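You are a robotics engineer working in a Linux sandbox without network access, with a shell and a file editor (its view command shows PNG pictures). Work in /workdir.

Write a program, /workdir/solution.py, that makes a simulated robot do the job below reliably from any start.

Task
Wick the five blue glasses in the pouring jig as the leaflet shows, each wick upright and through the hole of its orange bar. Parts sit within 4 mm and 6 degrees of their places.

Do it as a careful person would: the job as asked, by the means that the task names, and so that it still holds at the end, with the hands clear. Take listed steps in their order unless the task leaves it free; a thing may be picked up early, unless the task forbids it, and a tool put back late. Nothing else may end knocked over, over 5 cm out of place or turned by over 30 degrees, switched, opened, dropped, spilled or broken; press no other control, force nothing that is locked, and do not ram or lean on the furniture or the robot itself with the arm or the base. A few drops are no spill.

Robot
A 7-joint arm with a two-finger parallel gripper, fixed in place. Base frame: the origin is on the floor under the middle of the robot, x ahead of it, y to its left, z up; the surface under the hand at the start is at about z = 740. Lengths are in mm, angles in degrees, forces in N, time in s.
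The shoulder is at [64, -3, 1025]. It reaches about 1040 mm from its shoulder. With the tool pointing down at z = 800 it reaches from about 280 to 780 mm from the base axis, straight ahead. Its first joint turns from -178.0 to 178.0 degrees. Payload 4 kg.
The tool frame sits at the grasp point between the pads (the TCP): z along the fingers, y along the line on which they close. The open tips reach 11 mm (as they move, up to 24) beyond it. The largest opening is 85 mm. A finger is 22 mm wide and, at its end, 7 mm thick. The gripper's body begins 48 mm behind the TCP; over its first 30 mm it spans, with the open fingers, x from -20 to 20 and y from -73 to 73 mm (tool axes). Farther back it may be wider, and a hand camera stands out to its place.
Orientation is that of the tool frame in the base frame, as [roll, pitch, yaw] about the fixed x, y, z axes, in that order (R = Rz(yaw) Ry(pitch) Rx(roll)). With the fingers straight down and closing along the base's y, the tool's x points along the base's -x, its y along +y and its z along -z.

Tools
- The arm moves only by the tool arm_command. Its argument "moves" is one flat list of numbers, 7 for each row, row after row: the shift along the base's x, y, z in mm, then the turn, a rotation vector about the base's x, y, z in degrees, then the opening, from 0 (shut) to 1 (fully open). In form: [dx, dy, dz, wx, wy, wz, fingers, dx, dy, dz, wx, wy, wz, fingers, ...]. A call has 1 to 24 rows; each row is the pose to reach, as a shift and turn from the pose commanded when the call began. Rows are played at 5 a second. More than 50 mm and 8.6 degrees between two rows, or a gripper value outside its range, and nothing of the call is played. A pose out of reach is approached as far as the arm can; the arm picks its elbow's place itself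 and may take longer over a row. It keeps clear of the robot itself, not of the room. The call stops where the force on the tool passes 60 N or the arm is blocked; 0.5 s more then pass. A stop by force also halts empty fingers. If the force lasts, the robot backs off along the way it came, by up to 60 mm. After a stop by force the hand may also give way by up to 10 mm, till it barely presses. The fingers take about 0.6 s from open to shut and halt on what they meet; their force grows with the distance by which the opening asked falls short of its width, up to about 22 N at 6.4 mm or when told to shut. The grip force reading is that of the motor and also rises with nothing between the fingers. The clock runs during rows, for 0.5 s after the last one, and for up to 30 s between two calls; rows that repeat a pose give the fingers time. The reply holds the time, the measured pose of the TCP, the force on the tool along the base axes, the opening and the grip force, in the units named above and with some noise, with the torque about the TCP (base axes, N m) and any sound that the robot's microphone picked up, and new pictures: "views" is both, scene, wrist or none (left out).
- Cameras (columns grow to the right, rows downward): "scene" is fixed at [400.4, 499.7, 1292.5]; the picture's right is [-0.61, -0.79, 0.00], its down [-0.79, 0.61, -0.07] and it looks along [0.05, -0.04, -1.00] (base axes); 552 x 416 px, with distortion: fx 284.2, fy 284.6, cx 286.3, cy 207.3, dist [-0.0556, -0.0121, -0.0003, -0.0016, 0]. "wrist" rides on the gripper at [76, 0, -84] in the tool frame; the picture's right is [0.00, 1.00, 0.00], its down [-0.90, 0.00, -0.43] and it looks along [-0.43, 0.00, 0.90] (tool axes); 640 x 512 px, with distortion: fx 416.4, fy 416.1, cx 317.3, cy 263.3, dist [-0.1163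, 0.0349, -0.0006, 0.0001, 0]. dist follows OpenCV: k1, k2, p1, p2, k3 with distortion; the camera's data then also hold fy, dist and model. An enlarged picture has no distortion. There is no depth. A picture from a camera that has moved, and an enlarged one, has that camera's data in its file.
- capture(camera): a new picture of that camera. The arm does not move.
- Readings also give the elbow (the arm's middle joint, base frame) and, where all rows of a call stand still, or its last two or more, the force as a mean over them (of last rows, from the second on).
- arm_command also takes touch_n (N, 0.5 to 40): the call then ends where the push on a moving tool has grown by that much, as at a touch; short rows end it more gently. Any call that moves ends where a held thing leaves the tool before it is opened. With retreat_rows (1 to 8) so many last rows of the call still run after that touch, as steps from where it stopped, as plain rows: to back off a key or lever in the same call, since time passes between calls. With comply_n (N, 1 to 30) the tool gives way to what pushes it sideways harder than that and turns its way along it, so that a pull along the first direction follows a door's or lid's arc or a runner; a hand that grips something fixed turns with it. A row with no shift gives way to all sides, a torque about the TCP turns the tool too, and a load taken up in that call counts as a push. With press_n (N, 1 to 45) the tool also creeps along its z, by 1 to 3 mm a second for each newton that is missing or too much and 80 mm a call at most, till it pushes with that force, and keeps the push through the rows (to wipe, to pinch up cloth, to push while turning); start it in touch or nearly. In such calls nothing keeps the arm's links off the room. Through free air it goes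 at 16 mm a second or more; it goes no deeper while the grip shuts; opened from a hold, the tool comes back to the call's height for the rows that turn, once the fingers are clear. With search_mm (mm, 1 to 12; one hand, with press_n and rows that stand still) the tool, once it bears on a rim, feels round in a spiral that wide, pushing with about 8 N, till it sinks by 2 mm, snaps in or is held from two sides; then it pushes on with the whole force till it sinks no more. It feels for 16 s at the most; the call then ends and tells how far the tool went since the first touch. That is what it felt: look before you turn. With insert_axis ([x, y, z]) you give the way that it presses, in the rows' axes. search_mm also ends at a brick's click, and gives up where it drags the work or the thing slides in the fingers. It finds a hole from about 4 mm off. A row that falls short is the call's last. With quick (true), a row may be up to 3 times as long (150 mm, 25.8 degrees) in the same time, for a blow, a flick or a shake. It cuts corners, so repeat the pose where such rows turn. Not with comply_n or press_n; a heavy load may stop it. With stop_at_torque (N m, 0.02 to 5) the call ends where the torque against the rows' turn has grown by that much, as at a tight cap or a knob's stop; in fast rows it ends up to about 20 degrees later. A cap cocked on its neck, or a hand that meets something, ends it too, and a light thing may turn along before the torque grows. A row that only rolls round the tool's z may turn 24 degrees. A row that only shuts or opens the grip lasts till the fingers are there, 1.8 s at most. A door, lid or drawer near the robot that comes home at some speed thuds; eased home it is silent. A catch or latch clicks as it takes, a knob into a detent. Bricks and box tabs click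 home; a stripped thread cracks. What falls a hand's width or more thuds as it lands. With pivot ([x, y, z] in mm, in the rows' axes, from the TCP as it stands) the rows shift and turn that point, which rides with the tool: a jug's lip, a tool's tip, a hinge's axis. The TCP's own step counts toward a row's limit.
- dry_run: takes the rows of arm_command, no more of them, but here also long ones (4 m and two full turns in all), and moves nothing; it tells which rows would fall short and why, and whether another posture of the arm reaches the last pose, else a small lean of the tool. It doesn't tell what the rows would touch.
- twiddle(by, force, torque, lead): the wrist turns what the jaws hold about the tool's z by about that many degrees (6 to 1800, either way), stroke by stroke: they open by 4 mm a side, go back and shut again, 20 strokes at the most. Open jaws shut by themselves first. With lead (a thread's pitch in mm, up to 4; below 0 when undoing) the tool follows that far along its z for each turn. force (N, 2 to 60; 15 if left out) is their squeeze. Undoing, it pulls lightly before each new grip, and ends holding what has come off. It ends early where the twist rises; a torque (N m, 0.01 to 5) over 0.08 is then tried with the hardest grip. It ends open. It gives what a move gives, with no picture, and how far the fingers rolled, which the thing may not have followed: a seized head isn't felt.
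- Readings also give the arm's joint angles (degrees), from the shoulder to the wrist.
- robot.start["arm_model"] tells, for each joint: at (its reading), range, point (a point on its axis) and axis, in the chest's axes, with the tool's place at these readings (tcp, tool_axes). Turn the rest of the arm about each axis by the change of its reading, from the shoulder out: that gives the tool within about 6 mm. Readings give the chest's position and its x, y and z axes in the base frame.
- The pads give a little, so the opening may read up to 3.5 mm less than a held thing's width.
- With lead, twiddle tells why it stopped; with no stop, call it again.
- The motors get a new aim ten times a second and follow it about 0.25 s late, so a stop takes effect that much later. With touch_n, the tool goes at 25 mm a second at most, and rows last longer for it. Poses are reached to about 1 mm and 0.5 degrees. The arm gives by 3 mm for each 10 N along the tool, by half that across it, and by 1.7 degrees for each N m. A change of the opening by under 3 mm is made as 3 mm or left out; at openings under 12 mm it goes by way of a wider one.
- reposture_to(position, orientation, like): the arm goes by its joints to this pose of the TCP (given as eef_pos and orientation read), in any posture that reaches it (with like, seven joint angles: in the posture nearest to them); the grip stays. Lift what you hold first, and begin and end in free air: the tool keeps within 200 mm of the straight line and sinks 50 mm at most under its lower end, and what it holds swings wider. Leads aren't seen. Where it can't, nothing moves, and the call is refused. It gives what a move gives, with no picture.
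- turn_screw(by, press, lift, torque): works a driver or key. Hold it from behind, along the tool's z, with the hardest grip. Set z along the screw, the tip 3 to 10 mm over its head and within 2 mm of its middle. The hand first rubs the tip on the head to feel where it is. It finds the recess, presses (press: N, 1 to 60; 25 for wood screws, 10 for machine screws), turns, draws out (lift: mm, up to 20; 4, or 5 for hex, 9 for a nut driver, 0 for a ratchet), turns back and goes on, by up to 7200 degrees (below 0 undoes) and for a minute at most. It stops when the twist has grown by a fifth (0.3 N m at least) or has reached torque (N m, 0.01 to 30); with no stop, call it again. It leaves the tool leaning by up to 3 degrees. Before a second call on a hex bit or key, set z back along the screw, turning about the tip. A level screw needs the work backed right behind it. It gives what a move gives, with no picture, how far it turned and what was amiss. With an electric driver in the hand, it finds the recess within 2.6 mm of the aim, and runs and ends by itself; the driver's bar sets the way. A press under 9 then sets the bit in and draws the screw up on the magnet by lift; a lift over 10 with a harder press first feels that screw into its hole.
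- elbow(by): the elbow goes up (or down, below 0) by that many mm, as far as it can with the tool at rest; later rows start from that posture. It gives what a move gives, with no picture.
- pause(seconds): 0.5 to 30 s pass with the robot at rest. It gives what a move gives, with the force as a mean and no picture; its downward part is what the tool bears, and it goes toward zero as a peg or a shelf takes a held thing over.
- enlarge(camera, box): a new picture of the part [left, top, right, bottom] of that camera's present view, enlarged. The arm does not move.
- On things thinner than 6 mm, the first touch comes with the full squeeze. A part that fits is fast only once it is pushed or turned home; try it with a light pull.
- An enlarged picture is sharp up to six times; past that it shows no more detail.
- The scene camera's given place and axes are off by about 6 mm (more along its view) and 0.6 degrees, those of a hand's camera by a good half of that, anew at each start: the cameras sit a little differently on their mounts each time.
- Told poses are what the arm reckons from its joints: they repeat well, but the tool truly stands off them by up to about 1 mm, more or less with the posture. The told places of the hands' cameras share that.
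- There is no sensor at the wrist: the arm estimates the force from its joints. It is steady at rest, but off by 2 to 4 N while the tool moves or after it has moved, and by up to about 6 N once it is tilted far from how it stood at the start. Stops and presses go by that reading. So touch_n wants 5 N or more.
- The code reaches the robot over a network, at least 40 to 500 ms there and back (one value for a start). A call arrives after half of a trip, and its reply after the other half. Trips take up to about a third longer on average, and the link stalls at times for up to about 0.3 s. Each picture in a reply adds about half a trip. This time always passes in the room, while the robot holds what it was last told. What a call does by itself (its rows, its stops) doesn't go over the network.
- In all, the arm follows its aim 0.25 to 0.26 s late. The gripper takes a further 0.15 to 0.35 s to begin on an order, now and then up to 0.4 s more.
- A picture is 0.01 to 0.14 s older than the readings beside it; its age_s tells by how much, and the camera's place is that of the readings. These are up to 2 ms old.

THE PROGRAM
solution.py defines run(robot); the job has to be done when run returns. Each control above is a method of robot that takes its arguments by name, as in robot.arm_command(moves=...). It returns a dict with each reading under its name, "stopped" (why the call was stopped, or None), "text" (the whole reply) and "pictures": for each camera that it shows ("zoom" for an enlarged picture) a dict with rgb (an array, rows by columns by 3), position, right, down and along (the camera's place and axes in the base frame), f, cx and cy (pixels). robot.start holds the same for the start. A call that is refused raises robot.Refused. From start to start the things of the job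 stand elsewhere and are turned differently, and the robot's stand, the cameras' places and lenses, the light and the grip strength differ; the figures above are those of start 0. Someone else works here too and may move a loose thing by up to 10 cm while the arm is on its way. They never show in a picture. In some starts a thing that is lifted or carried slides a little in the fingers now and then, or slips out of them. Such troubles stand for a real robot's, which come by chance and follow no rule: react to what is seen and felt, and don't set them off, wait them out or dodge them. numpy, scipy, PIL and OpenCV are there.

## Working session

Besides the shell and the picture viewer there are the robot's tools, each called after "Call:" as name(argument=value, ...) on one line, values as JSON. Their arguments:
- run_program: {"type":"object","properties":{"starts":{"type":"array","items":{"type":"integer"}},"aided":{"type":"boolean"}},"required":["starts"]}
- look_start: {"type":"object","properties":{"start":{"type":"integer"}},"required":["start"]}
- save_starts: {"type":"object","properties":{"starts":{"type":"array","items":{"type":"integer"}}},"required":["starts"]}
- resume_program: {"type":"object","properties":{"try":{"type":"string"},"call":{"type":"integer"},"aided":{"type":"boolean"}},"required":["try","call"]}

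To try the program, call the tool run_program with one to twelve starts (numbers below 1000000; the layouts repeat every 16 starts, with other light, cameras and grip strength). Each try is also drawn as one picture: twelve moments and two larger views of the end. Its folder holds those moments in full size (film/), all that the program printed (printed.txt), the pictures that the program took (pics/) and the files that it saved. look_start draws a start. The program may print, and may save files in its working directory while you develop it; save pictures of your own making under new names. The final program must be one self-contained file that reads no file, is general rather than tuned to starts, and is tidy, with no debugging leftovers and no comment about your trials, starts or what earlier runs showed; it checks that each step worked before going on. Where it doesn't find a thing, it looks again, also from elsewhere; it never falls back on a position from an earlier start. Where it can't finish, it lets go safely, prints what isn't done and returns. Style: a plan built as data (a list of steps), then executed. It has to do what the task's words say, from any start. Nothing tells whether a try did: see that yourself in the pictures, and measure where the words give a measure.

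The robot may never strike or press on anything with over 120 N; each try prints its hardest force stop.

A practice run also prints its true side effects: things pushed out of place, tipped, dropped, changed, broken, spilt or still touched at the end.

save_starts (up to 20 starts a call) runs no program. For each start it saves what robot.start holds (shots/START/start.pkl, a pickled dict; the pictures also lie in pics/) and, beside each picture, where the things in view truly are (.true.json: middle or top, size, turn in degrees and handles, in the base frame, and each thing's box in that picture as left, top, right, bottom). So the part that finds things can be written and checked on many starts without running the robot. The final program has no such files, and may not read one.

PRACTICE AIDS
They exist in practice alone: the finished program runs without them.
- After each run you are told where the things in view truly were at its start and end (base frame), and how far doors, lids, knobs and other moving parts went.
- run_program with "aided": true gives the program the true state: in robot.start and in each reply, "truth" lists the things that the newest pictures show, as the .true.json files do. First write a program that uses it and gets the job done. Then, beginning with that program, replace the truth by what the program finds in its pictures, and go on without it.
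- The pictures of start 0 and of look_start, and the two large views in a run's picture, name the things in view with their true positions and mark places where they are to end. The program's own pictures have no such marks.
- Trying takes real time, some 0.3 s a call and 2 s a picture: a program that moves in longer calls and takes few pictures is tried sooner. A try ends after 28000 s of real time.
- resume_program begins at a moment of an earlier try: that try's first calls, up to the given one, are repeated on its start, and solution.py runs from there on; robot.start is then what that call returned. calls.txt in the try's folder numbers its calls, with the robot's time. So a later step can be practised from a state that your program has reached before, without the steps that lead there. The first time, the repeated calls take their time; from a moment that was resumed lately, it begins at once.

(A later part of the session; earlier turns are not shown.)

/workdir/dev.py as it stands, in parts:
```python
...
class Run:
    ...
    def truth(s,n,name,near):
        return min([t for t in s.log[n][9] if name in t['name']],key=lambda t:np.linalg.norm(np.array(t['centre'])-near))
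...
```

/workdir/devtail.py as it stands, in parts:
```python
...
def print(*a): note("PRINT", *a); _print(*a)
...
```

Call:
run_program(starts=[206,222,201,200,202,203,204,205,207,208,209,210], aided=true)

```text
start 206: the program ran to its end; ended at 671 s after 350 calls; force stops 0; side effects: none; picture: runs/014_start206/film.png
truly, at the start (base frame, mm): blue flower glass middle [334.0, 569.0, 770.0], turned -3.0 degrees; long wick middle [694.0, 15.0, 794.0], turned -45.0 degrees; centring bar middle [462.0, 609.0, 747.0], turned -120.0 degrees; blue flower glass middle [267.0, 405.0, 770.0], turned 114.0 degrees; long wick middle [723.0, 45.0, 794.0], turned -45.0 degrees; centring bar middle [365.0, 491.0, 747.0], turned 143.0 degrees; blue flower glass middle [379.0, 270.0, 770.0], turned 152.0 degrees; long wick middle [753.0, 75.0, 794.0], turned -45.0 degrees; centring bar middle [473.0, 250.0, 747.0], turned -6.0 degrees; blue flower glass middle [195.0, 528.0, 770.0], turned -1.0 degrees; long wick middle [783.0, 104.0, 794.0], turned -45.0 degrees; centring bar middle [550.0, 178.0, 747.0], turned 122.0 degrees; blue flower glass middle [379.0, 384.0, 770.0], turned -53.0 degrees; long wick middle [812.0, 134.0, 794.0], turned -45.0 degrees; centring bar middle [576.0, 105.0, 747.0], turned 124.0 degrees; sealed scent vial middle [78.0, 601.0, 771.0], turned -45.0 degrees
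truly, at the end (base frame, mm): blue flower glass middle [456.0, 413.0, 776.0], turned -180.0 degrees; long wick middle [668.0, 202.0, 803.0], turned 180.0 degrees; centring bar middle [509.0, 360.0, 807.0], turned -45.0 degrees; blue flower glass middle [615.0, 255.0, 776.0], turned 135.0 degrees; long wick middle [616.0, 254.0, 803.0], turned -150.0 degrees; centring bar middle [615.0, 255.0, 807.0], turned 135.0 degrees; blue flower glass middle [668.0, 201.0, 776.0], turned 90.0 degrees; long wick middle [562.0, 308.0, 803.0], turned -87.0 degrees; centring bar middle [563.0, 307.0, 807.0], turned -45.0 degrees; blue flower glass middle [561.0, 308.0, 776.0], turned 0.0 degrees; long wick middle [509.0, 360.0, 803.0], turned -132.0 degrees; centring bar middle [456.0, 414.0, 807.0], turned 135.0 degrees; blue flower glass middle [509.0, 361.0, 776.0], turned 90.0 degrees; long wick middle [455.0, 413.0, 803.0], turned 113.0 degrees; centring bar middle [668.0, 203.0, 807.0], turned 135.0 degrees; wicking leaflet middle [654.0, 403.0, 883.0], turned -45.0 degrees
Done.

start 222: the program ran to its end; ended at 851 s after 374 calls; force stops 0; side effects: none; picture: runs/014_start222/film.png
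truly, at the start (base frame, mm): blue flower glass middle [334.0, 569.0, 770.0], turned -3.0 degrees; long wick middle [694.0, 15.0, 794.0], turned -45.0 degrees; centring bar middle [462.0, 609.0, 747.0], turned -120.0 degrees; blue flower glass middle [267.0, 405.0, 770.0], turned 114.0 degrees; long wick middle [723.0, 45.0, 794.0], turned -45.0 degrees; centring bar middle [365.0, 491.0, 747.0], turned 143.0 degrees; blue flower glass middle [379.0, 270.0, 770.0], turned 152.0 degrees; long wick middle [753.0, 75.0, 794.0], turned -45.0 degrees; centring bar middle [473.0, 250.0, 747.0], turned -6.0 degrees; blue flower glass middle [195.0, 528.0, 770.0], turned -1.0 degrees; long wick middle [783.0, 104.0, 794.0], turned -45.0 degrees; centring bar middle [550.0, 178.0, 747.0], turned 122.0 degrees; blue flower glass middle [379.0, 384.0, 770.0], turned -53.0 degrees; long wick middle [812.0, 134.0, 794.0], turned -45.0 degrees; centring bar middle [576.0, 105.0, 747.0], turned 124.0 degrees; wicking leaflet middle [654.0, 403.0, 883.0], turned -45.0 degrees
truly, at the end (base frame, mm): blue flower glass middle [456.0, 414.0, 776.0], turned 180.0 degrees; long wick middle [669.0, 201.0, 803.0], turned -105.0 degrees; centring bar middle [510.0, 361.0, 807.0], turned -45.0 degrees; blue flower glass middle [563.0, 308.0, 776.0], turned -90.0 degrees; long wick middle [615.0, 255.0, 803.0], turned 60.0 degrees; centring bar middle [615.0, 254.0, 807.0], turned -45.0 degrees; blue flower glass middle [668.0, 202.0, 776.0], turned 90.0 degrees; long wick middle [562.0, 307.0, 803.0], turned 63.0 degrees; centring bar middle [561.0, 308.0, 807.0], turned 135.0 degrees; blue flower glass middle [509.0, 361.0, 776.0], turned 180.0 degrees; long wick middle [509.0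, 361.0, 803.0], turned -117.0 degrees; centring bar middle [456.0, 414.0, 807.0], turned 135.0 degrees; blue flower glass middle [616.0, 254.0, 776.0], turned 45.0 degrees; long wick middle [456.0, 414.0, 803.0], turned 54.0 degrees; centring bar middle [668.0, 202.0, 807.0], turned -45.0 degrees; wicking leaflet middle [654.0, 403.0, 883.0], turned -45.0 degrees
glass at seat 4: the fingers did not close on the glass
Done.

start 201: the program crashed; ended at 732 s after 229 calls; force stops 0; side effects: none; picture: runs/014_start201/film.png
truly, at the start (base frame, mm): blue flower glass middle [313.0, 336.0, 770.0], turned -78.0 degrees; long wick middle [764.0, -56.0, 794.0], turned -45.0 degrees; centring bar middle [540.0, 559.0, 747.0], turned -116.0 degrees; blue flower glass middle [240.0, 391.0, 770.0], turned 84.0 degrees; long wick middle [794.0, -26.0, 794.0], turned -45.0 degrees; centring bar middle [485.0, 268.0, 747.0], turned -59.0 degrees; blue flower glass middle [489.0, 412.0, 770.0], turned 147.0 degrees; long wick middle [824.0, 4.0, 794.0], turned -45.0 degrees; centring bar middle [393.0, 254.0, 747.0], turned 143.0 degrees; blue flower glass middle [393.0, 442.0, 770.0], turned 61.0 degrees; long wick middle [853.0, 33.0, 794.0], turned -45.0 degrees; centring bar middle [518.0, 146.0, 747.0], turned -55.0 degrees; blue flower glass middle [431.0, 530.0, 770.0], turned 131.0 degrees; long wick middle [883.0, 63.0, 794.0], turned -45.0 degrees; centring bar middle [709.0, 17.0, 747.0], turned -33.0 degrees; sealed scent vial middle [148.0, 530.0, 771.0], turned -45.0 degrees
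truly, at the end (base frame, mm): blue flower glass middle [739.0, 131.0, 776.0], turned 0.0 degrees; long wick middle [764.0, -56.0, 794.0], turned -45.0 degrees; centring bar middle [540.0, 559.0, 747.0], turned -116.0 degrees; blue flower glass middle [685.0, 182.0, 776.0], turned -90.0 degrees; long wick middle [794.0, -26.0, 794.0], turned -45.0 degrees; centring bar middle [485.0, 268.0, 747.0], turned -59.0 degrees; blue flower glass middle [580.0, 291.0, 776.0], turned -45.0 degrees; long wick middle [824.0, 4.0, 794.0], turned -45.0 degrees; centring bar middle [393.0, 254.0, 747.0], turned 143.0 degrees; blue flower glass middle [633.0, 237.0, 776.0], turned 45.0 degrees; long wick middle [853.0, 33.0, 794.0], turned -45.0 degrees; centring bar middle [518.0, 146.0, 747.0], turned -55.0 degrees; blue flower glass middle [551.0, 461.0, 761.0], turned 120.0 degrees; long wick middle [883.0, 63.0, 794.0], turned -45.0 degrees; centring bar middle [709.0, 17.0, 747.0], turned -33.0 degrees; sealed scent vial middle [148.0, 530.0, 771.0], turned -45.0 degrees
glass at seat 1: stopped in row 7: the held thing left the tool; the commanded pose is now the measured one
glass at seat 1: no part for this step is within reach
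glass at seat 1: no part for this step is within reach
  s = (x.conj() * x).real
  return _methods._mean(a, axis=axis, dtype=dtype,
  ret = ret.dtype.type(ret / rcount)
Traceback (most recent call last):
  File "solution.py", line 1451, in run
    try: _run(_Spy(robot))
         ~~~~^^^^^^^^^^^^^
  File "solution.py", line 1414, in run
    undone = work_through(job, mishaps)
  File "solution.py", line 1403, in work_through
    step.action(job, *step.arguments)
    ~~~~~~~~~~~^^^^^^^^^^^^^^^^^^^^^^
  File "solution.py", line 1198, in find_parts
    self.survey()
    ~~~~~~~~~~~^^
  File "solution.py", line 1192, in survey
    self.take_stock(views)
    ~~~~~~~~~~~~~~~^^^^^^^
  File "solution.py", line 1162, in take_stock
    bench.rack, _ = fit_edges(views, rack_outline, bench.rack, STANDING, [5, 2.5, 1.5])
                    ~~~~~~~~~^^^^^^^^^^^^^^^^^^^^^^^^^^^^^^^^^^^^^^^^^^^^^^^^^^^^^^^^^^
  File "solution.py", line 318, in fit_edges
    targets, across, found, seen = find_edges(
                                   ~~~~~~~~~~^
  File "solution.py", line 265, in find_edges
    steps = np.arange(-span, span + 0.01, 0.5)
ValueError: arange: cannot compute length

start 200: the program ran to its end; ended at 769 s after 385 calls; force stops 0; side effects: none; picture: runs/014_start200/film.png
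truly, at the start (base frame, mm): blue flower glass middle [310.0, 372.0, 770.0], turned 134.0 degrees; long wick middle [694.0, 86.0, 794.0], turned -45.0 degrees; centring bar middle [429.0, 299.0, 747.0], turned -116.0 degrees; blue flower glass middle [379.0, 660.0, 770.0], turned -51.0 degrees; long wick middle [723.0, 116.0, 794.0], turned -45.0 degrees; centring bar middle [394.0, 416.0, 747.0], turned -72.0 degrees; blue flower glass middle [220.0, 546.0, 770.0], turned 24.0 degrees; long wick middle [753.0, 145.0, 794.0], turned -45.0 degrees; centring bar middle [470.0, 366.0, 747.0], turned 12.0 degrees; blue flower glass middle [344.0, 514.0, 770.0], turned 169.0 degrees; long wick middle [783.0, 175.0, 794.0], turned -45.0 degrees; centring bar middle [545.0, 268.0, 747.0], turned 6.0 degrees; blue flower glass middle [292.0, 616.0, 770.0], turned 167.0 degrees; long wick middle [812.0, 205.0, 794.0], turned -45.0 degrees; centring bar middle [914.0, 240.0, 747.0], turned 126.0 degrees; wicking leaflet middle [674.0, 443.0, 883.0], turned -45.0 degrees
truly, at the end (base frame, mm): blue flower glass middle [668.0, 272.0, 776.0], turned 90.0 degrees; long wick middle [667.0, 272.0, 803.0], turned 30.0 degrees; centring bar middle [668.0, 273.0, 807.0], turned -45.0 degrees; blue flower glass middle [456.0, 484.0, 776.0], turned 0.0 degrees; long wick middle [615.0, 325.0, 803.0], turned 45.0 degrees; centring bar middle [561.0, 378.0, 807.0], turned -45.0 degrees; blue flower glass middle [562.0, 379.0, 776.0], turned -45.0 degrees; long wick middle [562.0, 378.0, 803.0], turned -102.0 degrees; centring bar middle [509.0, 431.0, 807.0], turned 135.0 degrees; blue flower glass middle [616.0, 325.0, 776.0], turned 135.0 degrees; long wick middle [509.0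, 432.0, 803.0], turned 40.0 degrees; centring bar middle [615.0, 325.0, 807.0], turned 136.0 degrees; blue flower glass middle [508.0, 431.0, 776.0], turned 135.0 degrees; long wick middle [456.0, 484.0, 803.0], turned 39.0 degrees; centring bar middle [455.0, 484.0, 807.0], turned 136.0 degrees; wicking leaflet middle [674.0, 443.0, 883.0], turned -45.0 degrees
glass at seat 1: stopped in row 6: the held thing left the tool; the commanded pose is now the measured one
Done.

start 202: the program ran to its end; ended at 710 s after 377 calls; force stops 0; side effects: none; picture: runs/014_start202/film.png
truly, at the start (base frame, mm): blue flower glass middle [404.0, 605.0, 770.0], turned 104.0 degrees; long wick middle [658.0, 50.0, 794.0], turned -45.0 degrees; centring bar middle [488.0, 252.0, 747.0], turned -174.0 degrees; blue flower glass middle [243.0, 434.0, 770.0], turned -59.0 degrees; long wick middle [688.0, 80.0, 794.0], turned -45.0 degrees; centring bar middle [323.0, 332.0, 747.0], turned 45.0 degrees; blue flower glass middle [403.0, 353.0, 770.0], turned -176.0 degrees; long wick middle [718.0, 110.0, 794.0], turned -45.0 degrees; centring bar middle [619.0, 136.0, 747.0], turned -111.0 degrees; blue flower glass middle [282.0, 574.0, 770.0], turned 69.0 degrees; long wick middle [747.0, 140.0, 794.0], turned -45.0 degrees; centring bar middle [710.0, 200.0, 749.0], turned -127.0 degrees; blue flower glass middle [355.0, 509.0, 770.0], turned -10.0 degrees; long wick middle [777.0, 169.0, 794.0], turned -45.0 degrees; centring bar middle [631.0, 7.0, 747.0], turned 68.0 degrees; matchbox middle [-14.0, 566.0, 758.0], turned -45.0 degrees
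truly, at the end (base frame, mm): blue flower glass middle [420.0, 449.0, 776.0], turned -45.0 degrees; long wick middle [633.0, 237.0, 803.0], turned 30.0 degrees; centring bar middle [474.0, 396.0, 807.0], turned -45.0 degrees; blue flower glass middle [633.0, 237.0, 776.0], turned 0.0 degrees; long wick middle [579.0, 290.0, 803.0], turned -105.0 degrees; centring bar middle [632.0, 236.0, 807.0], turned 135.0 degrees; blue flower glass middle [579.0, 290.0, 776.0], turned -91.0 degrees; long wick middle [526.0, 343.0, 803.0], turned 176.0 degrees; centring bar middle [579.0, 290.0, 807.0], turned -45.0 degrees; blue flower glass middle [473.0, 397.0, 776.0], turned 45.0 degrees; long wick middle [473.0, 396.0, 803.0], turned -117.0 degrees; centring bar middle [420.0, 449.0, 807.0], turned 136.0 degrees; blue flower glass middle [526.0, 344.0, 776.0], turned -90.0 degrees; long wick middle [420.0, 450.0, 803.0], turned -131.0 degrees; centring bar middle [526.0, 344.0, 807.0], turned -44.0 degrees; wicking leaflet middle [637.0, 453.0, 883.0], turned -45.0 degrees
glass at seat 3: the glass is not where it was seen
wick at seat 1: stopped in row 7: the held thing left the tool; the commanded pose is now the measured one
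Done.

start 203: the program ran to its end; ended at 660 s after 343 calls; force stops 0; side effects: none; picture: runs/014_start203/film.png
truly, at the start (base frame, mm): blue flower glass middle [196.0, 528.0, 770.0], turned 28.0 degrees; long wick middle [658.0, 50.0, 794.0], turned -45.0 degrees; centring bar middle [353.0, 270.0, 747.0], turned -44.0 degrees; blue flower glass middle [332.0, 454.0, 770.0], turned -92.0 degrees; long wick middle [688.0, 80.0, 794.0], turned -45.0 degrees; centring bar middle [227.0, 438.0, 747.0], turned 79.0 degrees; blue flower glass middle [441.0, 333.0, 770.0], turned -127.0 degrees; long wick middle [718.0, 110.0, 794.0], turned -45.0 degrees; centring bar middle [533.0, 106.0, 747.0], turned 38.0 degrees; blue flower glass middle [442.0, 645.0, 770.0], turned 138.0 degrees; long wick middle [747.0, 140.0, 794.0], turned -45.0 degrees; centring bar middle [480.0, 258.0, 747.0], turned -81.0 degrees; blue flower glass middle [302.0, 667.0, 770.0], turned -123.0 degrees; long wick middle [777.0, 169.0, 794.0], turned -45.0 degrees; centring bar middle [783.0, 73.0, 747.0], turned 145.0 degrees; matchbox middle [-14.0, 566.0, 758.0], turned -45.0 degrees
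truly, at the end (base frame, mm): blue flower glass middle [579.0, 291.0, 776.0], turned 0.0 degrees; long wick middle [633.0, 237.0, 803.0], turned -120.0 degrees; centring bar middle [527.0, 343.0, 807.0], turned 135.0 degrees; blue flower glass middle [633.0, 237.0, 776.0], turned -180.0 degrees; long wick middle [580.0, 290.0, 803.0], turned -150.0 degrees; centring bar middle [632.0, 237.0, 807.0], turned -45.0 degrees; blue flower glass middle [527.0, 343.0, 776.0], turned -180.0 degrees; long wick middle [526.0, 344.0, 803.0], turned 15.0 degrees; centring bar middle [579.0, 291.0, 807.0], turned 135.0 degrees; blue flower glass middle [420.0, 449.0, 776.0], turned 90.0 degrees; long wick middle [474.0, 396.0, 803.0], turned -135.0 degrees; centring bar middle [420.0, 450.0, 807.0], turned 135.0 degrees; blue flower glass middle [473.0, 396.0, 776.0], turned 90.0 degrees; long wick middle [421.0, 449.0, 803.0], turned -130.0 degrees; centring bar middle [473.0, 396.0, 807.0], turned 135.0 degrees; wicking leaflet middle [643.0, 408.0, 883.0], turned -47.0 degrees
bar at seat 1: the bar is not where it was seen
Done.

start 204: the program ran to its end; ended at 626 s after 329 calls; force stops 0; side effects: none; picture: runs/014_start204/film.png
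truly, at the start (base frame, mm): blue flower glass middle [334.0, 620.0, 770.0], turned 153.0 degrees; long wick middle [658.0, 121.0, 794.0], turned -45.0 degrees; centring bar middle [521.0, 263.0, 747.0], turned 73.0 degrees; blue flower glass middle [174.0, 494.0, 770.0], turned -101.0 degrees; long wick middle [688.0, 151.0, 794.0], turned -45.0 degrees; centring bar middle [404.0, 385.0, 747.0], turned -15.0 degrees; blue flower glass middle [275.0, 680.0, 770.0], turned -118.0 degrees; long wick middle [718.0, 181.0, 794.0], turned -45.0 degrees; centring bar middle [435.0, 307.0, 747.0], turned -70.0 degrees; blue flower glass middle [324.0, 458.0, 770.0], turned 97.0 degrees; long wick middle [747.0, 210.0, 794.0], turned -45.0 degrees; centring bar middle [579.0, 169.0, 747.0], turned 147.0 degrees; blue flower glass middle [398.0, 702.0, 770.0], turned -112.0 degrees; long wick middle [777.0, 240.0, 794.0], turned -45.0 degrees; centring bar middle [685.0, 39.0, 747.0], turned -62.0 degrees; matchbox middle [-14.0, 636.0, 758.0], turned -45.0 degrees
truly, at the end (base frame, mm): blue flower glass middle [526.0, 414.0, 776.0], turned 0.0 degrees; long wick middle [632.0, 308.0, 803.0], turned -89.0 degrees; centring bar middle [474.0, 467.0, 807.0], turned -45.0 degrees; blue flower glass middle [633.0, 308.0, 776.0], turned -180.0 degrees; long wick middle [580.0, 361.0, 803.0], turned -15.0 degrees; centring bar middle [420.0, 520.0, 807.0], turned 135.0 degrees; blue flower glass middle [473.0, 466.0, 776.0], turned 135.0 degrees; long wick middle [526.0, 414.0, 803.0], turned -120.0 degrees; centring bar middle [633.0, 308.0, 807.0], turned -45.0 degrees; blue flower glass middle [579.0, 361.0, 776.0], turned 135.0 degrees; long wick middle [474.0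, 467.0, 803.0], turned 33.0 degrees; centring bar middle [579.0, 361.0, 807.0], turned -44.0 degrees; blue flower glass middle [420.0, 521.0, 776.0], turned -180.0 degrees; long wick middle [420.0, 520.0, 803.0], turned 84.0 degrees; centring bar middle [526.0, 414.0, 807.0], turned -45.0 degrees; wicking leaflet middle [632.0, 504.0, 883.0], turned -50.0 degrees
Done.

start 205: the program ran to its end; ended at 639 s after 348 calls; force stops 0; side effects: none; picture: runs/014_start205/film.png
truly, at the start (base frame, mm): blue flower glass middle [291.0, 452.0, 770.0], turned 23.0 degrees; long wick middle [729.0, 50.0, 794.0], turned -45.0 degrees; centring bar middle [421.0, 500.0, 747.0], turned 138.0 degrees; blue flower glass middle [472.0, 243.0, 770.0], turned 24.0 degrees; long wick middle [759.0, 80.0, 794.0], turned -45.0 degrees; centring bar middle [355.0, 379.0, 747.0], turned 146.0 degrees; blue flower glass middle [234.0, 534.0, 770.0], turned -99.0 degrees; long wick middle [788.0, 110.0, 794.0], turned -45.0 degrees; centring bar middle [639.0, 75.0, 747.0], turned -90.0 degrees; blue flower glass middle [415.0, 588.0, 770.0], turned 38.0 degrees; long wick middle [818.0, 140.0, 794.0], turned -45.0 degrees; centring bar middle [448.0, 334.0, 747.0], turned -51.0 degrees; blue flower glass middle [452.0, 706.0, 770.0], turned 10.0 degrees; long wick middle [848.0, 169.0, 794.0], turned -45.0 degrees; centring bar middle [631.0, 199.0, 747.0], turned -66.0 degrees
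truly, at the end (base frame, mm): blue flower glass middle [650.0, 290.0, 776.0], turned 45.0 degrees; long wick middle [703.0, 238.0, 803.0], turned -75.0 degrees; centring bar middle [597.0, 343.0, 807.0], turned 135.0 degrees; blue flower glass middle [704.0, 237.0, 776.0], turned -135.0 degrees; long wick middle [650.0, 290.0, 803.0], turned 2.0 degrees; centring bar middle [703.0, 237.0, 807.0], turned -45.0 degrees; blue flower glass middle [597.0, 343.0, 776.0], turned 45.0 degrees; long wick middle [597.0, 343.0, 803.0], turned -87.0 degrees; centring bar middle [544.0, 396.0, 807.0], turned -45.0 degrees; blue flower glass middle [544.0, 396.0, 776.0], turned 45.0 degrees; long wick middle [544.0, 396.0, 803.0], turned -108.0 degrees; centring bar middle [651.0, 291.0, 807.0], turned 135.0 degrees; blue flower glass middle [490.0, 450.0, 776.0], turned -46.0 degrees; long wick middle [491.0, 449.0, 803.0], turned -67.0 degrees; centring bar middle [491.0, 449.0, 807.0], turned 135.0 degrees; wicking leaflet middle [711.0, 433.0, 883.0], turned -42.0 degrees
Done.

start 207: the program ran to its end; ended at 665 s after 340 calls; force stops 0; side effects: none; picture: runs/014_start207/film.png
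truly, at the start (base frame, mm): blue flower glass middle [259.0, 361.0, 770.0], turned 131.0 degrees; long wick middle [729.0, -20.0, 794.0], turned -45.0 degrees; centring bar middle [342.0, 475.0, 747.0], turned 149.0 degrees; blue flower glass middle [284.0, 547.0, 770.0], turned 16.0 degrees; long wick middle [759.0, 9.0, 794.0], turned -45.0 degrees; centring bar middle [430.0, 226.0, 747.0], turned -35.0 degrees; blue flower glass middle [557.0, 231.0, 770.0], turned -85.0 degrees; long wick middle [788.0, 39.0, 794.0], turned -45.0 degrees; centring bar middle [579.0, 139.0, 747.0], turned 126.0 degrees; blue flower glass middle [386.0, 387.0, 770.0], turned -48.0 degrees; long wick middle [818.0, 69.0, 794.0], turned -45.0 degrees; centring bar middle [673.0, 41.0, 747.0], turned 93.0 degrees; blue flower glass middle [425.0, 528.0, 770.0], turned -45.0 degrees; long wick middle [848.0, 99.0, 794.0], turned -45.0 degrees; centring bar middle [405.0, 291.0, 747.0], turned 141.0 degrees; matchbox middle [56.0, 495.0, 758.0], turned -45.0 degrees
truly, at the end (base frame, mm): blue flower glass middle [703.0, 165.0, 776.0], turned 90.0 degrees; long wick middle [703.0, 166.0, 803.0], turned -12.0 degrees; centring bar middle [596.0, 273.0, 807.0], turned -45.0 degrees; blue flower glass middle [544.0, 326.0, 776.0], turned -135.0 degrees; long wick middle [650.0, 220.0, 803.0], turned -15.0 degrees; centring bar middle [651.0, 220.0, 807.0], turned 135.0 degrees; blue flower glass middle [597.0, 273.0, 776.0], turned -135.0 degrees; long wick middle [597.0, 273.0, 803.0], turned -115.0 degrees; centring bar middle [492.0, 378.0, 807.0], turned 135.0 degrees; blue flower glass middle [650.0, 220.0, 776.0], turned -90.0 degrees; long wick middle [544.0, 326.0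, 803.0], turned -121.0 degrees; centring bar middle [544.0, 325.0, 807.0], turned -45.0 degrees; blue flower glass middle [492.0, 379.0, 776.0], turned -45.0 degrees; long wick middle [491.0, 378.0, 803.0], turned 97.0 degrees; centring bar middle [703.0, 167.0, 807.0], turned -45.0 degrees; wicking leaflet middle [669.0, 377.0, 883.0], turned -44.0 degrees
glass at seat 2: the glass is not where it was seen
Done.

start 208: the program ran to its end; ended at 704 s after 349 calls; force stops 0; side effects: none; picture: runs/014_start208/film.png
truly, at the start (base frame, mm): blue flower glass middle [264.0, 460.0, 770.0], turned -159.0 degrees; long wick middle [623.0, 86.0, 794.0], turned -45.0 degrees; centring bar middle [329.0, 612.0, 747.0], turned 145.0 degrees; blue flower glass middle [146.0, 546.0, 770.0], turned -148.0 degrees; long wick middle [653.0, 115.0, 794.0], turned -45.0 degrees; centring bar middle [284.0, 366.0, 747.0], turned 162.0 degrees; blue flower glass middle [224.0, 705.0, 770.0], turned -52.0 degrees; long wick middle [682.0, 145.0, 794.0], turned -45.0 degrees; centring bar middle [526.0, 166.0, 747.0], turned 113.0 degrees; blue flower glass middle [220.0, 592.0, 770.0], turned 70.0 degrees; long wick middle [712.0, 175.0, 794.0], turned -45.0 degrees; centring bar middle [461.0, 319.0, 747.0], turned 29.0 degrees; blue flower glass middle [370.0, 716.0, 770.0], turned 20.0 degrees; long wick middle [742.0, 204.0, 794.0], turned -45.0 degrees; centring bar middle [744.0, 89.0, 747.0], turned 85.0 degrees; wicking leaflet middle [597.0, 468.0, 883.0], turned -51.0 degrees
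truly, at the end (base frame, mm): blue flower glass middle [598.0, 272.0, 776.0], turned 135.0 degrees; long wick middle [598.0, 272.0, 803.0], turned 60.0 degrees; centring bar middle [491.0, 378.0, 807.0], turned 135.0 degrees; blue flower glass middle [544.0, 325.0, 776.0], turned -180.0 degrees; long wick middle [545.0, 325.0, 803.0], turned -105.0 degrees; centring bar middle [544.0, 325.0, 807.0], turned 135.0 degrees; blue flower glass middle [438.0, 432.0, 776.0], turned 135.0 degrees; long wick middle [491.0, 379.0, 803.0], turned -29.0 degrees; centring bar middle [598.0, 272.0, 807.0], turned 135.0 degrees; blue flower glass middle [491.0, 379.0, 776.0], turned 45.0 degrees; long wick middle [438.0, 432.0, 803.0], turned -165.0 degrees; centring bar middle [386.0, 484.0, 807.0], turned -45.0 degrees; blue flower glass middle [385.0, 486.0, 776.0], turned 135.0 degrees; long wick middle [386.0, 484.0, 803.0], turned -150.0 degrees; centring bar middle [438.0, 431.0, 807.0], turned -45.0 degrees; wicking leaflet middle [597.0, 468.0, 883.0], turned -51.0 degrees
wick at seat 4: stopped in row 7: the held thing left the tool; the commanded pose is now the measured one
Done.

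start 209: the program ran to its end; ended at 639 s after 334 calls; force stops 0; side effects: none; picture: runs/014_start209/film.png
truly, at the start (base frame, mm): blue flower glass middle [284.0, 291.0, 770.0], turned -30.0 degrees; long wick middle [729.0, -91.0, 794.0], turned -45.0 degrees; centring bar middle [284.0, 397.0, 747.0], turned -133.0 degrees; blue flower glass middle [361.0, 351.0, 770.0], turned 37.0 degrees; long wick middle [759.0, -61.0, 794.0], turned -45.0 degrees; centring bar middle [468.0, 509.0, 747.0], turned -77.0 degrees; blue flower glass middle [466.0, 234.0, 770.0], turned 124.0 degrees; long wick middle [788.0, -32.0, 794.0], turned -45.0 degrees; centring bar middle [448.0, 133.0, 747.0], turned -56.0 degrees; blue flower glass middle [422.0, 401.0, 770.0], turned 49.0 degrees; long wick middle [818.0, -2.0, 794.0], turned -45.0 degrees; centring bar middle [583.0, 95.0, 747.0], turned 23.0 degrees; blue flower glass middle [332.0, 448.0, 770.0], turned -11.0 degrees; long wick middle [848.0, 28.0, 794.0], turned -45.0 degrees; centring bar middle [663.0, 30.0, 747.0], turned 46.0 degrees; sealed scent vial middle [113.0, 495.0, 771.0], turned -45.0 degrees
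truly, at the end (base frame, mm): blue flower glass middle [704.0, 96.0, 776.0], turned -135.0 degrees; long wick middle [704.0, 96.0, 803.0], turned -135.0 degrees; centring bar middle [597.0, 201.0, 807.0], turned -45.0 degrees; blue flower glass middle [650.0, 149.0, 776.0], turned 45.0 degrees; long wick middle [650.0, 148.0, 803.0], turned 18.0 degrees; centring bar middle [651.0, 149.0, 807.0], turned -45.0 degrees; blue flower glass middle [544.0, 255.0, 776.0], turned -135.0 degrees; long wick middle [597.0, 202.0, 803.0], turned 33.0 degrees; centring bar middle [703.0, 96.0, 807.0], turned 135.0 degrees; blue flower glass middle [597.0, 201.0, 776.0], turned -135.0 degrees; long wick middle [545.0, 255.0, 803.0], turned 97.0 degrees; centring bar middle [491.0, 306.0, 807.0], turned 135.0 degrees; blue flower glass middle [491.0, 308.0, 776.0], turned -45.0 degrees; long wick middle [491.0, 306.0, 803.0], turned 46.0 degrees; centring bar middle [546.0, 254.0, 807.0], turned 135.0 degrees; wicking leaflet middle [707.0, 285.0, 883.0], turned -52.0 degrees
Done.

start 210: the program ran to its end; ended at 678 s after 336 calls; force stops 0; side effects: none; picture: runs/014_start210/film.png
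truly, at the start (base frame, mm): blue flower glass middle [289.0, 524.0, 770.0], turned -12.0 degrees; long wick middle [623.0, 86.0, 794.0], turned -45.0 degrees; centring bar middle [283.0, 421.0, 747.0], turned 44.0 degrees; blue flower glass middle [312.0, 752.0, 770.0], turned 178.0 degrees; long wick middle [653.0, 116.0, 794.0], turned -45.0 degrees; centring bar middle [437.0, 287.0, 747.0], turned 173.0 degrees; blue flower glass middle [339.0, 653.0, 770.0], turned 5.0 degrees; long wick middle [682.0, 145.0, 794.0], turned -45.0 degrees; centring bar middle [518.0, 181.0, 747.0], turned -20.0 degrees; blue flower glass middle [243.0, 688.0, 770.0], turned -103.0 degrees; long wick middle [712.0, 175.0, 794.0], turned -45.0 degrees; centring bar middle [558.0, 45.0, 747.0], turned -125.0 degrees; blue flower glass middle [168.0, 505.0, 770.0], turned 60.0 degrees; long wick middle [742.0, 205.0, 794.0], turned -45.0 degrees; centring bar middle [724.0, 258.0, 747.0], turned 121.0 degrees; matchbox middle [-50.0, 601.0, 758.0], turned -45.0 degrees
truly, at the end (base frame, mm): blue flower glass middle [545.0, 325.0, 776.0], turned -45.0 degrees; long wick middle [597.0, 272.0, 803.0], turned -105.0 degrees; centring bar middle [545.0, 325.0, 807.0], turned -45.0 degrees; blue flower glass middle [385.0, 485.0, 776.0], turned 44.0 degrees; long wick middle [546.0, 325.0, 803.0], turned -90.0 degrees; centring bar middle [440.0, 431.0, 807.0], turned -44.0 degrees; blue flower glass middle [492.0, 378.0, 776.0], turned 135.0 degrees; long wick middle [490.0, 378.0, 803.0], turned 75.0 degrees; centring bar middle [597.0, 272.0, 807.0], turned -45.0 degrees; blue flower glass middle [439.0, 432.0, 776.0], turned 135.0 degrees; long wick middle [439.0, 432.0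, 803.0], turned 30.0 degrees; centring bar middle [491.0, 379.0, 807.0], turned 135.0 degrees; blue flower glass middle [597.0, 273.0, 776.0], turned 45.0 degrees; long wick middle [385.0, 485.0, 803.0], turned -57.0 degrees; centring bar middle [385.0, 484.0, 807.0], turned -45.0 degrees; wicking leaflet middle [594.0, 493.0, 883.0], turned -47.0 degrees
Done.
```

```bash
cd /workdir && python rep.py 014 | cut -c1-170; python - <<'E'
import json
for s,ns in ((201,None),(200,None),(202,None),(208,None)):
    L=[json.loads(l) for l in open(f'/workdir/runs/014_start{s}/truth.log')]
    for i,r in enumerate(L):
        if r[8] and 'left the tool' in r[8]:
            print(s); [print('  ',q[:7]) for q in L[i-1:i+3]]
L=[json.loads(l) for l in open(f'/workdir/runs/014_start201/truth.log')]
for r in L[95:135]:
    if r[9]: print(r[0],r[2],[(t['centre'],t['yaw'],t['tilt']) for t in r[9] if 'flower' in t['name'] and t['centre'][2]<775])
E
```

```text
== 014_start200
   #103 t212 STOP stopped in row 6: the held thing left the tool; the commanded pose is now the measured one
   #103 t212 PRINT glass at seat 1: stopped in row 6: the held thing left the tool; the commanded pose is now the measured one
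   #274 held bar [ 0.2  0.2 -0.1 -0.  -0.   0.1] 0.77  err [ 0.2  0.4 -0.8] tilt 0.1/0 dyaw -0.5
   #299 t595 put bar [363.3 392.9 739.4|-0.2 -0.0 -134.8] -3.62
   #360 t716 put bar [598.2 159.7 739.2|0.1 -0.1 -45.0] -3.80
   #385 t769 PRINT Done.
   #385 t769 real time 718.82 cpu 71.37
== 014_start201
   #110 t213 STOP stopped in row 7: the held thing left the tool; the commanded pose is now the measured one
   #110 t213 PRINT glass at seat 1: stopped in row 7: the held thing left the tool; the commanded pose is now the measured one
   #154 t405 PRINT glass at seat 1: no part for this step is within reach
   #197 t608 PRINT glass at seat 1: no part for this step is within reach
   #229 t731 Traceback (most recent call last):
      File "solution.py", line 1451, in run
        try: _run(_Spy(robot))
             ~~~~^^^^^^^^^^^^^
      File "solution.py", line 1414, in run
        undone = work_through(job, mishaps)
      File "solution.py", line 1403, in work_through
        step.action(job, *step.arguments)
        ~~~~~~~~~~~^^^^^^^^^^^^^^^^^^^^^^
      File "solution.py", line 1198, in find_parts
        self.survey()
        ~~~~~~~~~~~^^
      File "solution.py", line 1192, in survey
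        self.take_stock(views)
        ~~~~~~~~~~~~~~~^^^^^^^
      File "solution.py", line 1162, in take_stock
        bench.rack, _ = fit_edges(views, rack_outline, bench.rack, STANDING, [5, 2.5, 1.5])
                        ~~~~~~~~~^^^^^^^^^^^^^^^^^^^^^^^^^^^^^^^^^^^^^^^^^^^^^^^^^^^^^^^^^^
      File "solution.py", line 318, in fit_edges
        targets, across, found, seen = find_edges(
                                       ~~~~~~~~~~^
            view, channel, frame.outer(points), tangents @ frame.R.T, normals @ frame.R.T, reach, least)
            ^^^^^^^^^^^^^^^^^^^^^^^^^^^^^^^^^^^^^^^^^^^^^^^^^^^^^^^^^^^^^^^^^^^^^^^^^^^^^^^^^^^^^^^^^^^^
      File "solution.py", line 265, in find_edges
        steps = np.arange(-span, span + 0.01, 0.5)
    ValueError: arange: cannot compute length
    
   #229 t731 real time 844.77 cpu 315.12
== 014_start202
   #28 held glass [ 0.1 -0.1  0.2  0.   0.   2.6] 0.93  err [ 0.5 -0.3 -0.2] tilt 0.2/0 dyaw 0.4
   #59 t122 sight glass [349.0 514.9 740.0|-0.0 -0.0 -1.3] 0.00
   #59 t122 PRINT glass at seat 3: the glass is not where it was seen
   #221 t413 STOP stopped in row 7: the held thing left the tool; the commanded pose is now the measured one
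   #221 t413 PRINT wick at seat 1: stopped in row 7: the held thing left the tool; the commanded pose is now the measured one
   #285 held bar [-0.1  0.  -1.  -0.   0.  -0. ] 0.79  err [-0.3 -0.1 -1.5] tilt 0.1/1 dyaw 0.0
   #345 held bar [-0.2  1.   1.1  5.4 -0.5 -0.2] 0.95  err [-0.5  0.2 -0.5] tilt 5.3/8 dyaw -0.2
   #349 held bar [-0.1  0.1 -0.4  0.   0.   0. ] 0.97  err [-0.9 -0.1 -0.9] tilt 0.2/3 dyaw -0.5
   #352 t662 put bar [560.9 124.0 739.7|0.1 0.2 -67.5] -3.33
   #377 t710 PRINT Done.
   #377 t710 real time 692.98 cpu 78.88
== 014_start203
   #258 held bar [-0.3 -0.2 -0.3 -0.   0.  -0. ] 0.77  err [ 0.2  0.9 -1. ] tilt 0.2/0 dyaw 0.3
   #311 t592 sight bar [484.9 255.3 740.0|0.0 0.0 90.0] 0.00
   #311 t592 PRINT bar at seat 1: the bar is not where it was seen
   #343 t660 PRINT Done.
   #343 t660 real time 647.04 cpu 65.74
== 014_start204
   #309 t586 sight bar [404.2 384.4 740.0|0.0 0.0 74.8] 0.77
   #329 t626 PRINT Done.
   #329 t626 real time 628.37 cpu 57.09
== 014_start205
   #130 held wick [-0.2 -0.3  0.1 -0.   0.   0. ] 0.72  err [ 0.7 -0.2  0.2] tilt 0.4/0 dyaw 0.0
   #323 t592 put bar [590.1 165.6 739.0|-0.1 0.0 135.0] -3.96
   #348 t639 PRINT Done.
   #348 t639 real time 637.07 cpu 56.79
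== 014_start206
   #213 held wick [ 0.  -0.3  0.1 -0.   0.   0.1] 0.65  err [ 0.1 -1.1 -0. ] tilt 0.1/0 dyaw 0.0
   #235 held bar [-0.2  0.1 -0.4 -0.   0.  -0.1] 0.74  err [ 0.4 -0.  -0.7] tilt 0.4/0 dyaw 0.1
   #301 held bar [ 0.1  0.2 -0.1  0.   0.   0.1] 0.79  err [ 0.4 -0.3 -0.8] tilt 0.1/0 dyaw -0.4
   #326 t624 put bar [534.2 151.3 739.0|0.1 0.3 157.6] -4.04
   #350 t671 PRINT Done.
   #350 t671 real time 659.69 cpu 69.29
== 014_start207
   #29 held glass [-4.2  2.4  0.2  1.4  4.3  0.1] 0.93  err [ 0.6  0.7 -0.4] tilt 4.4/4 dyaw 0.0
   #80 t164 sight glass [292.6 536.8 740.0|-0.0 0.0 2.9] 0.16
   #80 t164 PRINT glass at seat 2: the glass is not where it was seen
   #140 held wick [ 0.5  0.1 -0.1  0.  -0.   0. ] 0.7  err [-0.1 -0.1 -0.9] tilt 0.3/0 dyaw 0.0
   #223 held wick [ 0.1  0.1 -0.   0.  -0.  -0.1] 0.68  err [-0.7  0.3 -0.1] tilt 0.3/0 dyaw 0.0
   #227 held wick [ 0.1  0.4 -0.1  0.1 -0.  -0.2] 0.72  err [-0.1  0.2  0.2] tilt 0.2/0 dyaw 0.0
   #290 held bar [ 0.3 -0.1 -0.3 -0.  -0.   0.1] 0.73  err [-0.1 -0.4 -0.8] tilt 0.1/0 dyaw -0.2
   #340 t665 PRINT Done.
   #340 t665 real time 671.67 cpu 73.97
== 014_start208
   #86 held glass [  0.6   0.3 -10.1  -0.1  -0.5  -1.2] 0.89  err [-0.9  0.5 -0.1] tilt 0.4/1 dyaw 0.0
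   #148 t304 STOP stopped in row 7: the held thing left the tool; the commanded pose is now the measured one
   #148 t304 PRINT wick at seat 4: stopped in row 7: the held thing left the tool; the commanded pose is now the measured one
   #330 t666 sight bar [461.1 319.9 740.0|0.0 -0.0 119.0] 0.68
   #349 t704 PRINT Done.
   #349 t704 real time 654.30 cpu 61.27
== 014_start209
   #130 held wick [-0.   0.1 -0.2  0.   0.  -0. ] 1.0  err [ 1.2 -2.2  2.1] tilt 0.3/1 dyaw 0.0
   #189 held wick [-0.6  0.3 -0.4 -0.   0.   0.1] 0.6  err [ 0.  -1.2 -0.7] tilt 0.1/0 dyaw 0.0
   #223 t415 inspect wick [1.1 -0.9 0.0|0.0 0.0 45.0] 0.95 [-1.7 -0.7 -0.0|0.0 -1.4 -0.0] 0.79
   #258 held bar [-0.2 -0.2 -0.2  0.  -0.  -0.1] 0.67  err [ 0.4 -0.7 -1.5] tilt 0.3/0 dyaw 0.2
   #280 held bar [ 0.2  0.3 -0.1 -0.  -0.  -0. ] 0.7  err [-0.2 -0.4 -0.7] tilt 0.1/0 dyaw 0.1
   #333 t634 inspect bar [-0.9 -0.6 -0.0|0.0 0.0 -0.1] 0.96 [-0.7 2.0 -46.0|0.0 -1.6 -90.0] 0.79
   #334 t639 PRINT Done.
   #334 t639 real time 647.58 cpu 70.75
== 014_start210
   #104 t210 sight glass [311.5 753.3 740.0|0.0 -0.0 -2.1] 0.79
   #213 held wick [-0.1  0.3 -0.2  0.   0.  -0. ] 0.53  err [-0.   0.4 -0.4] tilt 0.1/0 dyaw -0.0
   #326 held bar [ 0.1  2.5  0.5  9.  -1.  -0.6] 0.75  err [ 0.9 -1.  -0.5] tilt 9.4/0 dyaw -0.7
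   #336 t678 PRINT Done.
   #336 t678 real time 682.04 cpu 64.60
== 014_start222
   #42 t108 PRINT glass at seat 4: the fingers did not close on the glass
   #163 t382 inspect wick [1.2 -0.3 0.0|0.0 0.0 45.0] 0.97 [-1.6 -0.3 -0.0|-0.1 -1.3 0.0] 0.79
   #348 t792 put bar [533.2 151.4 739.0|-0.1 0.1 134.8] -4.03
   #374 t851 PRINT Done.
   #374 t851 real time 768.42 cpu 91.71
201
   [109, 'enlarge', 210.7, None, None, None, None]
   [110, 'arm_command', 213.2, [506.3, 382.6, 866.6], [179.9, 0.0, -46.5], 40.3, [-0.2, -0.5, -1.1]]
   [111, 'arm_command', 214.4, [506.2, 382.7, 866.6], [179.9, -0.1, -46.5], 40.3, [0.1, -0.5, -1.4]]
   [112, 'arm_command', 217.0, [506.2, 382.5, 936.2], [179.9, -0.1, -46.5], 40.3, [-0.2, -0.7, -1.9]]
200
   [102, 'arm_command', 210.7, [379.6, 659.7, 791.6], [179.8, -10.1, 53.8], 48.8, [1.7, -0.5, 0.0]]
   [103, 'arm_command', 212.4, [379.1, 659.1, 854.2], [179.9, -10.1, 53.8], 40.9, [1.5, -0.1, -0.4]]
   [104, 'arm_command', 213.7, [379.1, 659.1, 854.3], [179.8, -10.2, 53.8], 40.9, [1.5, -0.2, -0.2]]
   [105, 'arm_command', 216.4, [379.0, 659.1, 923.9], [179.8, -10.2, 53.8], 40.9, [2.2, -0.8, -1.4]]
202
   [220, 'arm_command', 410.8, [776.9, 169.6, 829.6], [-179.8, -9.8, 15.3], 2.3, [2.0, 1.2, 1.5]]
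   [221, 'arm_command', 412.6, [777.2, 169.3, 899.8], [-179.8, -9.8, 15.2], 0.0, [0.0, -0.3, 1.9]]
   [222, 'arm_command', 413.8, [777.0, 169.4, 899.9], [-179.8, -9.8, 15.2], 0.0, [-0.1, -0.2, 2.2]]
   [223, 'arm_command', 416.2, [776.9, 169.5, 959.9], [-179.8, -9.8, 15.3], 0.0, [0.8, 1.5, 0.7]]
208
   [147, 'arm_command', 302.2, [652.2, 115.3, 829.8], [179.9, -0.2, 44.9], 2.2, [-2.0, 1.2, 1.4]]
   [148, 'arm_command', 303.9, [651.9, 114.9, 899.8], [179.9, -0.2, 44.9], 0.0, [-0.2, 0.8, 1.2]]
   [149, 'arm_command', 305.3, [652.2, 114.8, 899.7], [179.9, -0.2, 44.9], 0.0, [-0.3, 0.7, 1.0]]
   [150, 'arm_command', 308.0, [651.7, 114.8, 969.7], [179.9, -0.2, 44.9], 0.0, [-1.4, 0.4, 0.3]]
99 197.0 [([431.0, 530.0, 770.0], 131.0, 0)]
100 197.0 [([431.0, 530.0, 770.0], 131.0, 0)]
102 200.9 [([431.0, 530.0, 770.0], 131.0, 0)]
103 200.9 [([431.0, 530.0, 770.0], 131.0, 0)]
108 210.7 []
109 210.7 []
115 222.5 [([551.0, 461.0, 761.0], 120.0, 84)]
117 225.8 [([551.0, 461.0, 761.0], 120.0, 84)]
119 229.1 [([551.0, 461.0, 761.0], 120.0, 84)]
122 239.4 [([551.0, 461.0, 761.0], 120.0, 84)]
125 251.3 [([551.0, 461.0, 761.0], 120.0, 84)]
127 262.6 [([551.0, 461.0, 761.0], 120.0, 84)]
129 274.6 [([551.0, 461.0, 761.0], 120.0, 84)]
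131 289.2 [([551.0, 461.0, 761.0], 120.0, 84)]
133 305.2 [([551.0, 461.0, 761.0], 120.0, 84)]
```

View /workdir/runs/014_start201/film.png

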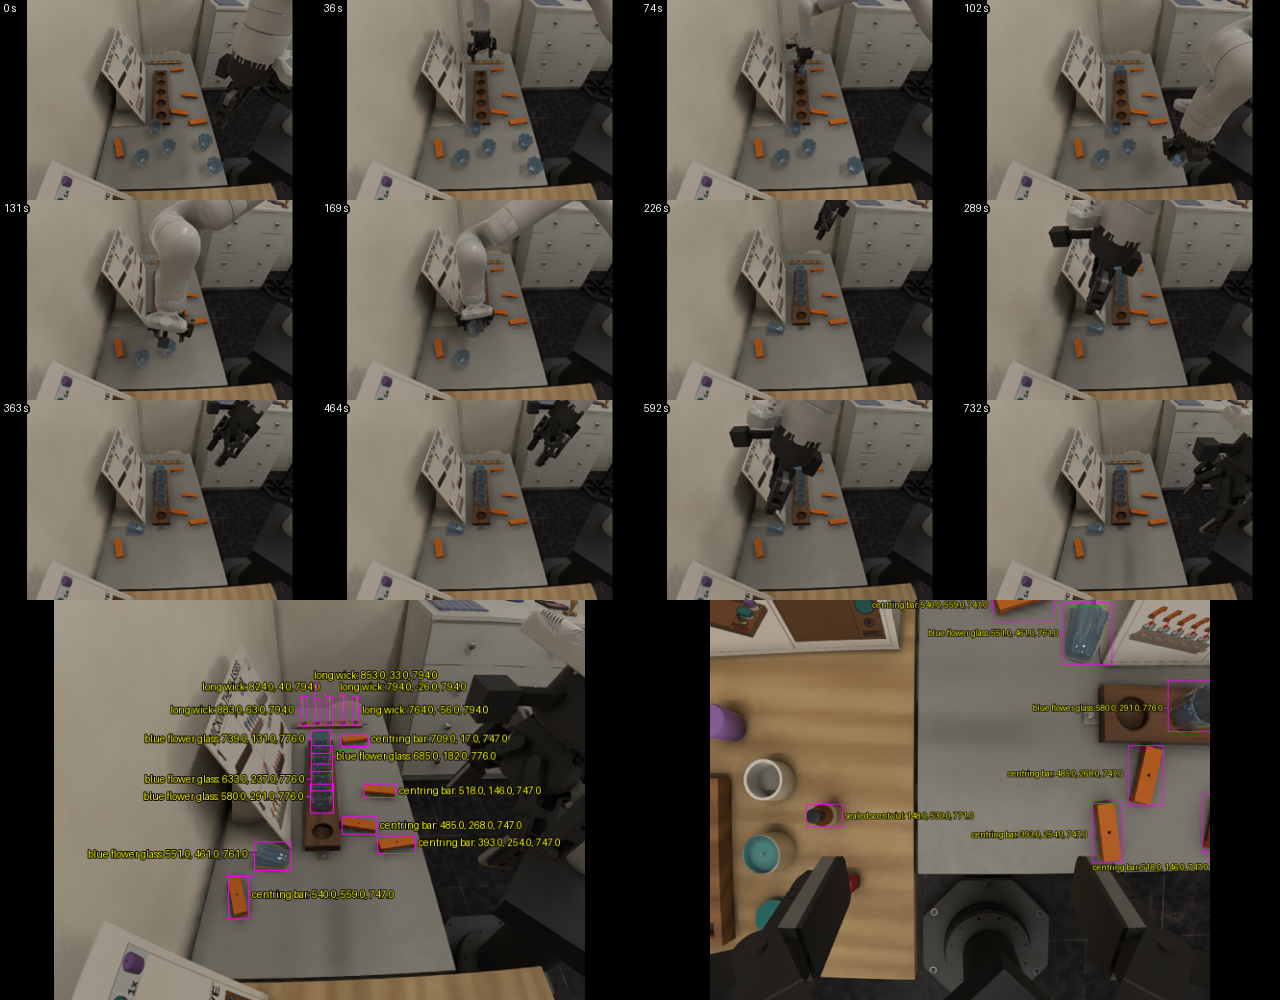

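```bash
cd /workdir && grep -n -A8 "^#100 " runs/014_start201/notes.txt | cut -c1-200; python - <<'E'
import json
L=[json.loads(l) for l in open(f'/workdir/runs/014_start201/truth.log')]
for r in L[99:112]:
    print(r[:8],[(t['centre'],t['yaw'],t['tilt']) for t in r[9] or [] if 'flower' in t['name'] and t['centre'][2]!=776])
E
sed -n 100,113p runs/014_start201/calls.txt | cut -c1-250
```

```text
25:#100 t197 inspect glass [-0.1 0.4 -0.0|-0.0 -0.0 45.2] 0.99 [0.0 0.0 7.0|0.0 0.0 -0.0] 0.00
26-#103 t201 sight glass [431.1 529.3 740.0|0.0 -0.0 40.9] 0.98
27-#106 t208 grip glass [430.9 529.5 791.6|179.7 -0.3 -49.1] 48.40
28-#109 t211 held glass [-0.3 -0.3 0.3|0.0 0.0 0.4] 0.90 [430.7 528.1 810.1|-0.3 0.3 41.3] 48.40
29-#110 t213 STOP stopped in row 7: the held thing left the tool; the commanded pose is now the measured one
30-#110 t213 PRINT glass at seat 1: stopped in row 7: the held thing left the tool; the commanded pose is now the measured one
31-#154 t405 PRINT glass at seat 1: no part for this step is within reach
32-#197 t608 PRINT glass at seat 1: no part for this step is within reach
33-#229 t731 Traceback (most recent call last):
[100, 'enlarge', 197.0, None, None, None, None, None] [([431.0, 530.0, 770.0], 131.0, 0)]
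[101, 'arm_command', 200.9, [430.6, 529.4, 862.4], [179.7, -0.2, -49.6], 66.4, [-0.4, -0.5, -0.9], [66.1, 57.2, 29.8, 52.0, -25.2, 76.3, -91.9]] []
[102, 'capture', 200.9, None, None, None, None, None] [([431.0, 530.0, 770.0], 131.0, 0)]
[103, 'enlarge', 200.9, None, None, None, None, None] [([431.0, 530.0, 770.0], 131.0, 0)]
[104, 'arm_command', 202.6, [430.7, 529.3, 862.3], [179.7, -0.3, -49.1], 66.4, [-0.6, 0.3, 0.1], [66.0, 57.2, 29.7, 52.0, -25.1, 76.3, -91.5]] []
[105, 'arm_command', 206.1, [430.8, 529.5, 791.4], [179.7, -0.3, -49.1], 66.4, [-0.1, -0.4, -0.4], [66.0, 61.6, 28.1, 56.1, -26.3, 68.1, -90.2]] []
[106, 'arm_command', 208.1, [430.9, 529.5, 791.6], [179.7, -0.3, -49.1], 48.4, [-0.1, -0.4, -0.1], [66.0, 61.5, 28.1, 56.1, -26.3, 68.1, -90.2]] []
[107, 'arm_command', 210.7, [430.7, 528.9, 861.8], [179.7, -0.3, -49.1], 48.4, [-0.4, 0.0, -1.8], [65.7, 57.1, 28.8, 52.1, -24.4, 76.1, -91.8]] []
[108, 'capture', 210.7, None, None, None, None, None] [([431.0, 529.0, 840.0], 131.0, 0)]
[109, 'enlarge', 210.7, None, None, None, None, None] [([431.0, 529.0, 840.0], 131.0, 0)]
[110, 'arm_command', 213.2, [506.3, 382.6, 866.6], [179.9, 0.0, -46.5], 40.3, [-0.2, -0.5, -1.1], [54.9, 48.5, 29.4, 70.2, -23.5, 67.0, -71.4]] []
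[111, 'arm_command', 214.4, [506.2, 382.7, 866.6], [179.9, -0.1, -46.5], 40.3, [0.1, -0.5, -1.4], [55.0, 48.5, 29.4, 70.3, -23.4, 67.0, -71.4]] []
[112, 'arm_command', 217.0, [506.2, 382.5, 936.2], [179.9, -0.1, -46.5], 40.3, [-0.2, -0.7, -1.9], [54.8, 44.6, 30.3, 64.2, -21.2, 76.4, -73.4]] []
100 197.3 s enlarge
101 200.9 s arm_command
102 201.1 s capture
103 201.2 s enlarge
104 202.6 s arm_command
105 206.1 s arm_command
106 208.1 s arm_command
107 210.7 s arm_command
108 210.8 s capture
109 211.0 s enlarge
110 213.2 s arm_command
111 214.4 s arm_command
112 217.0 s arm_command
113 218.5 s arm_command
```

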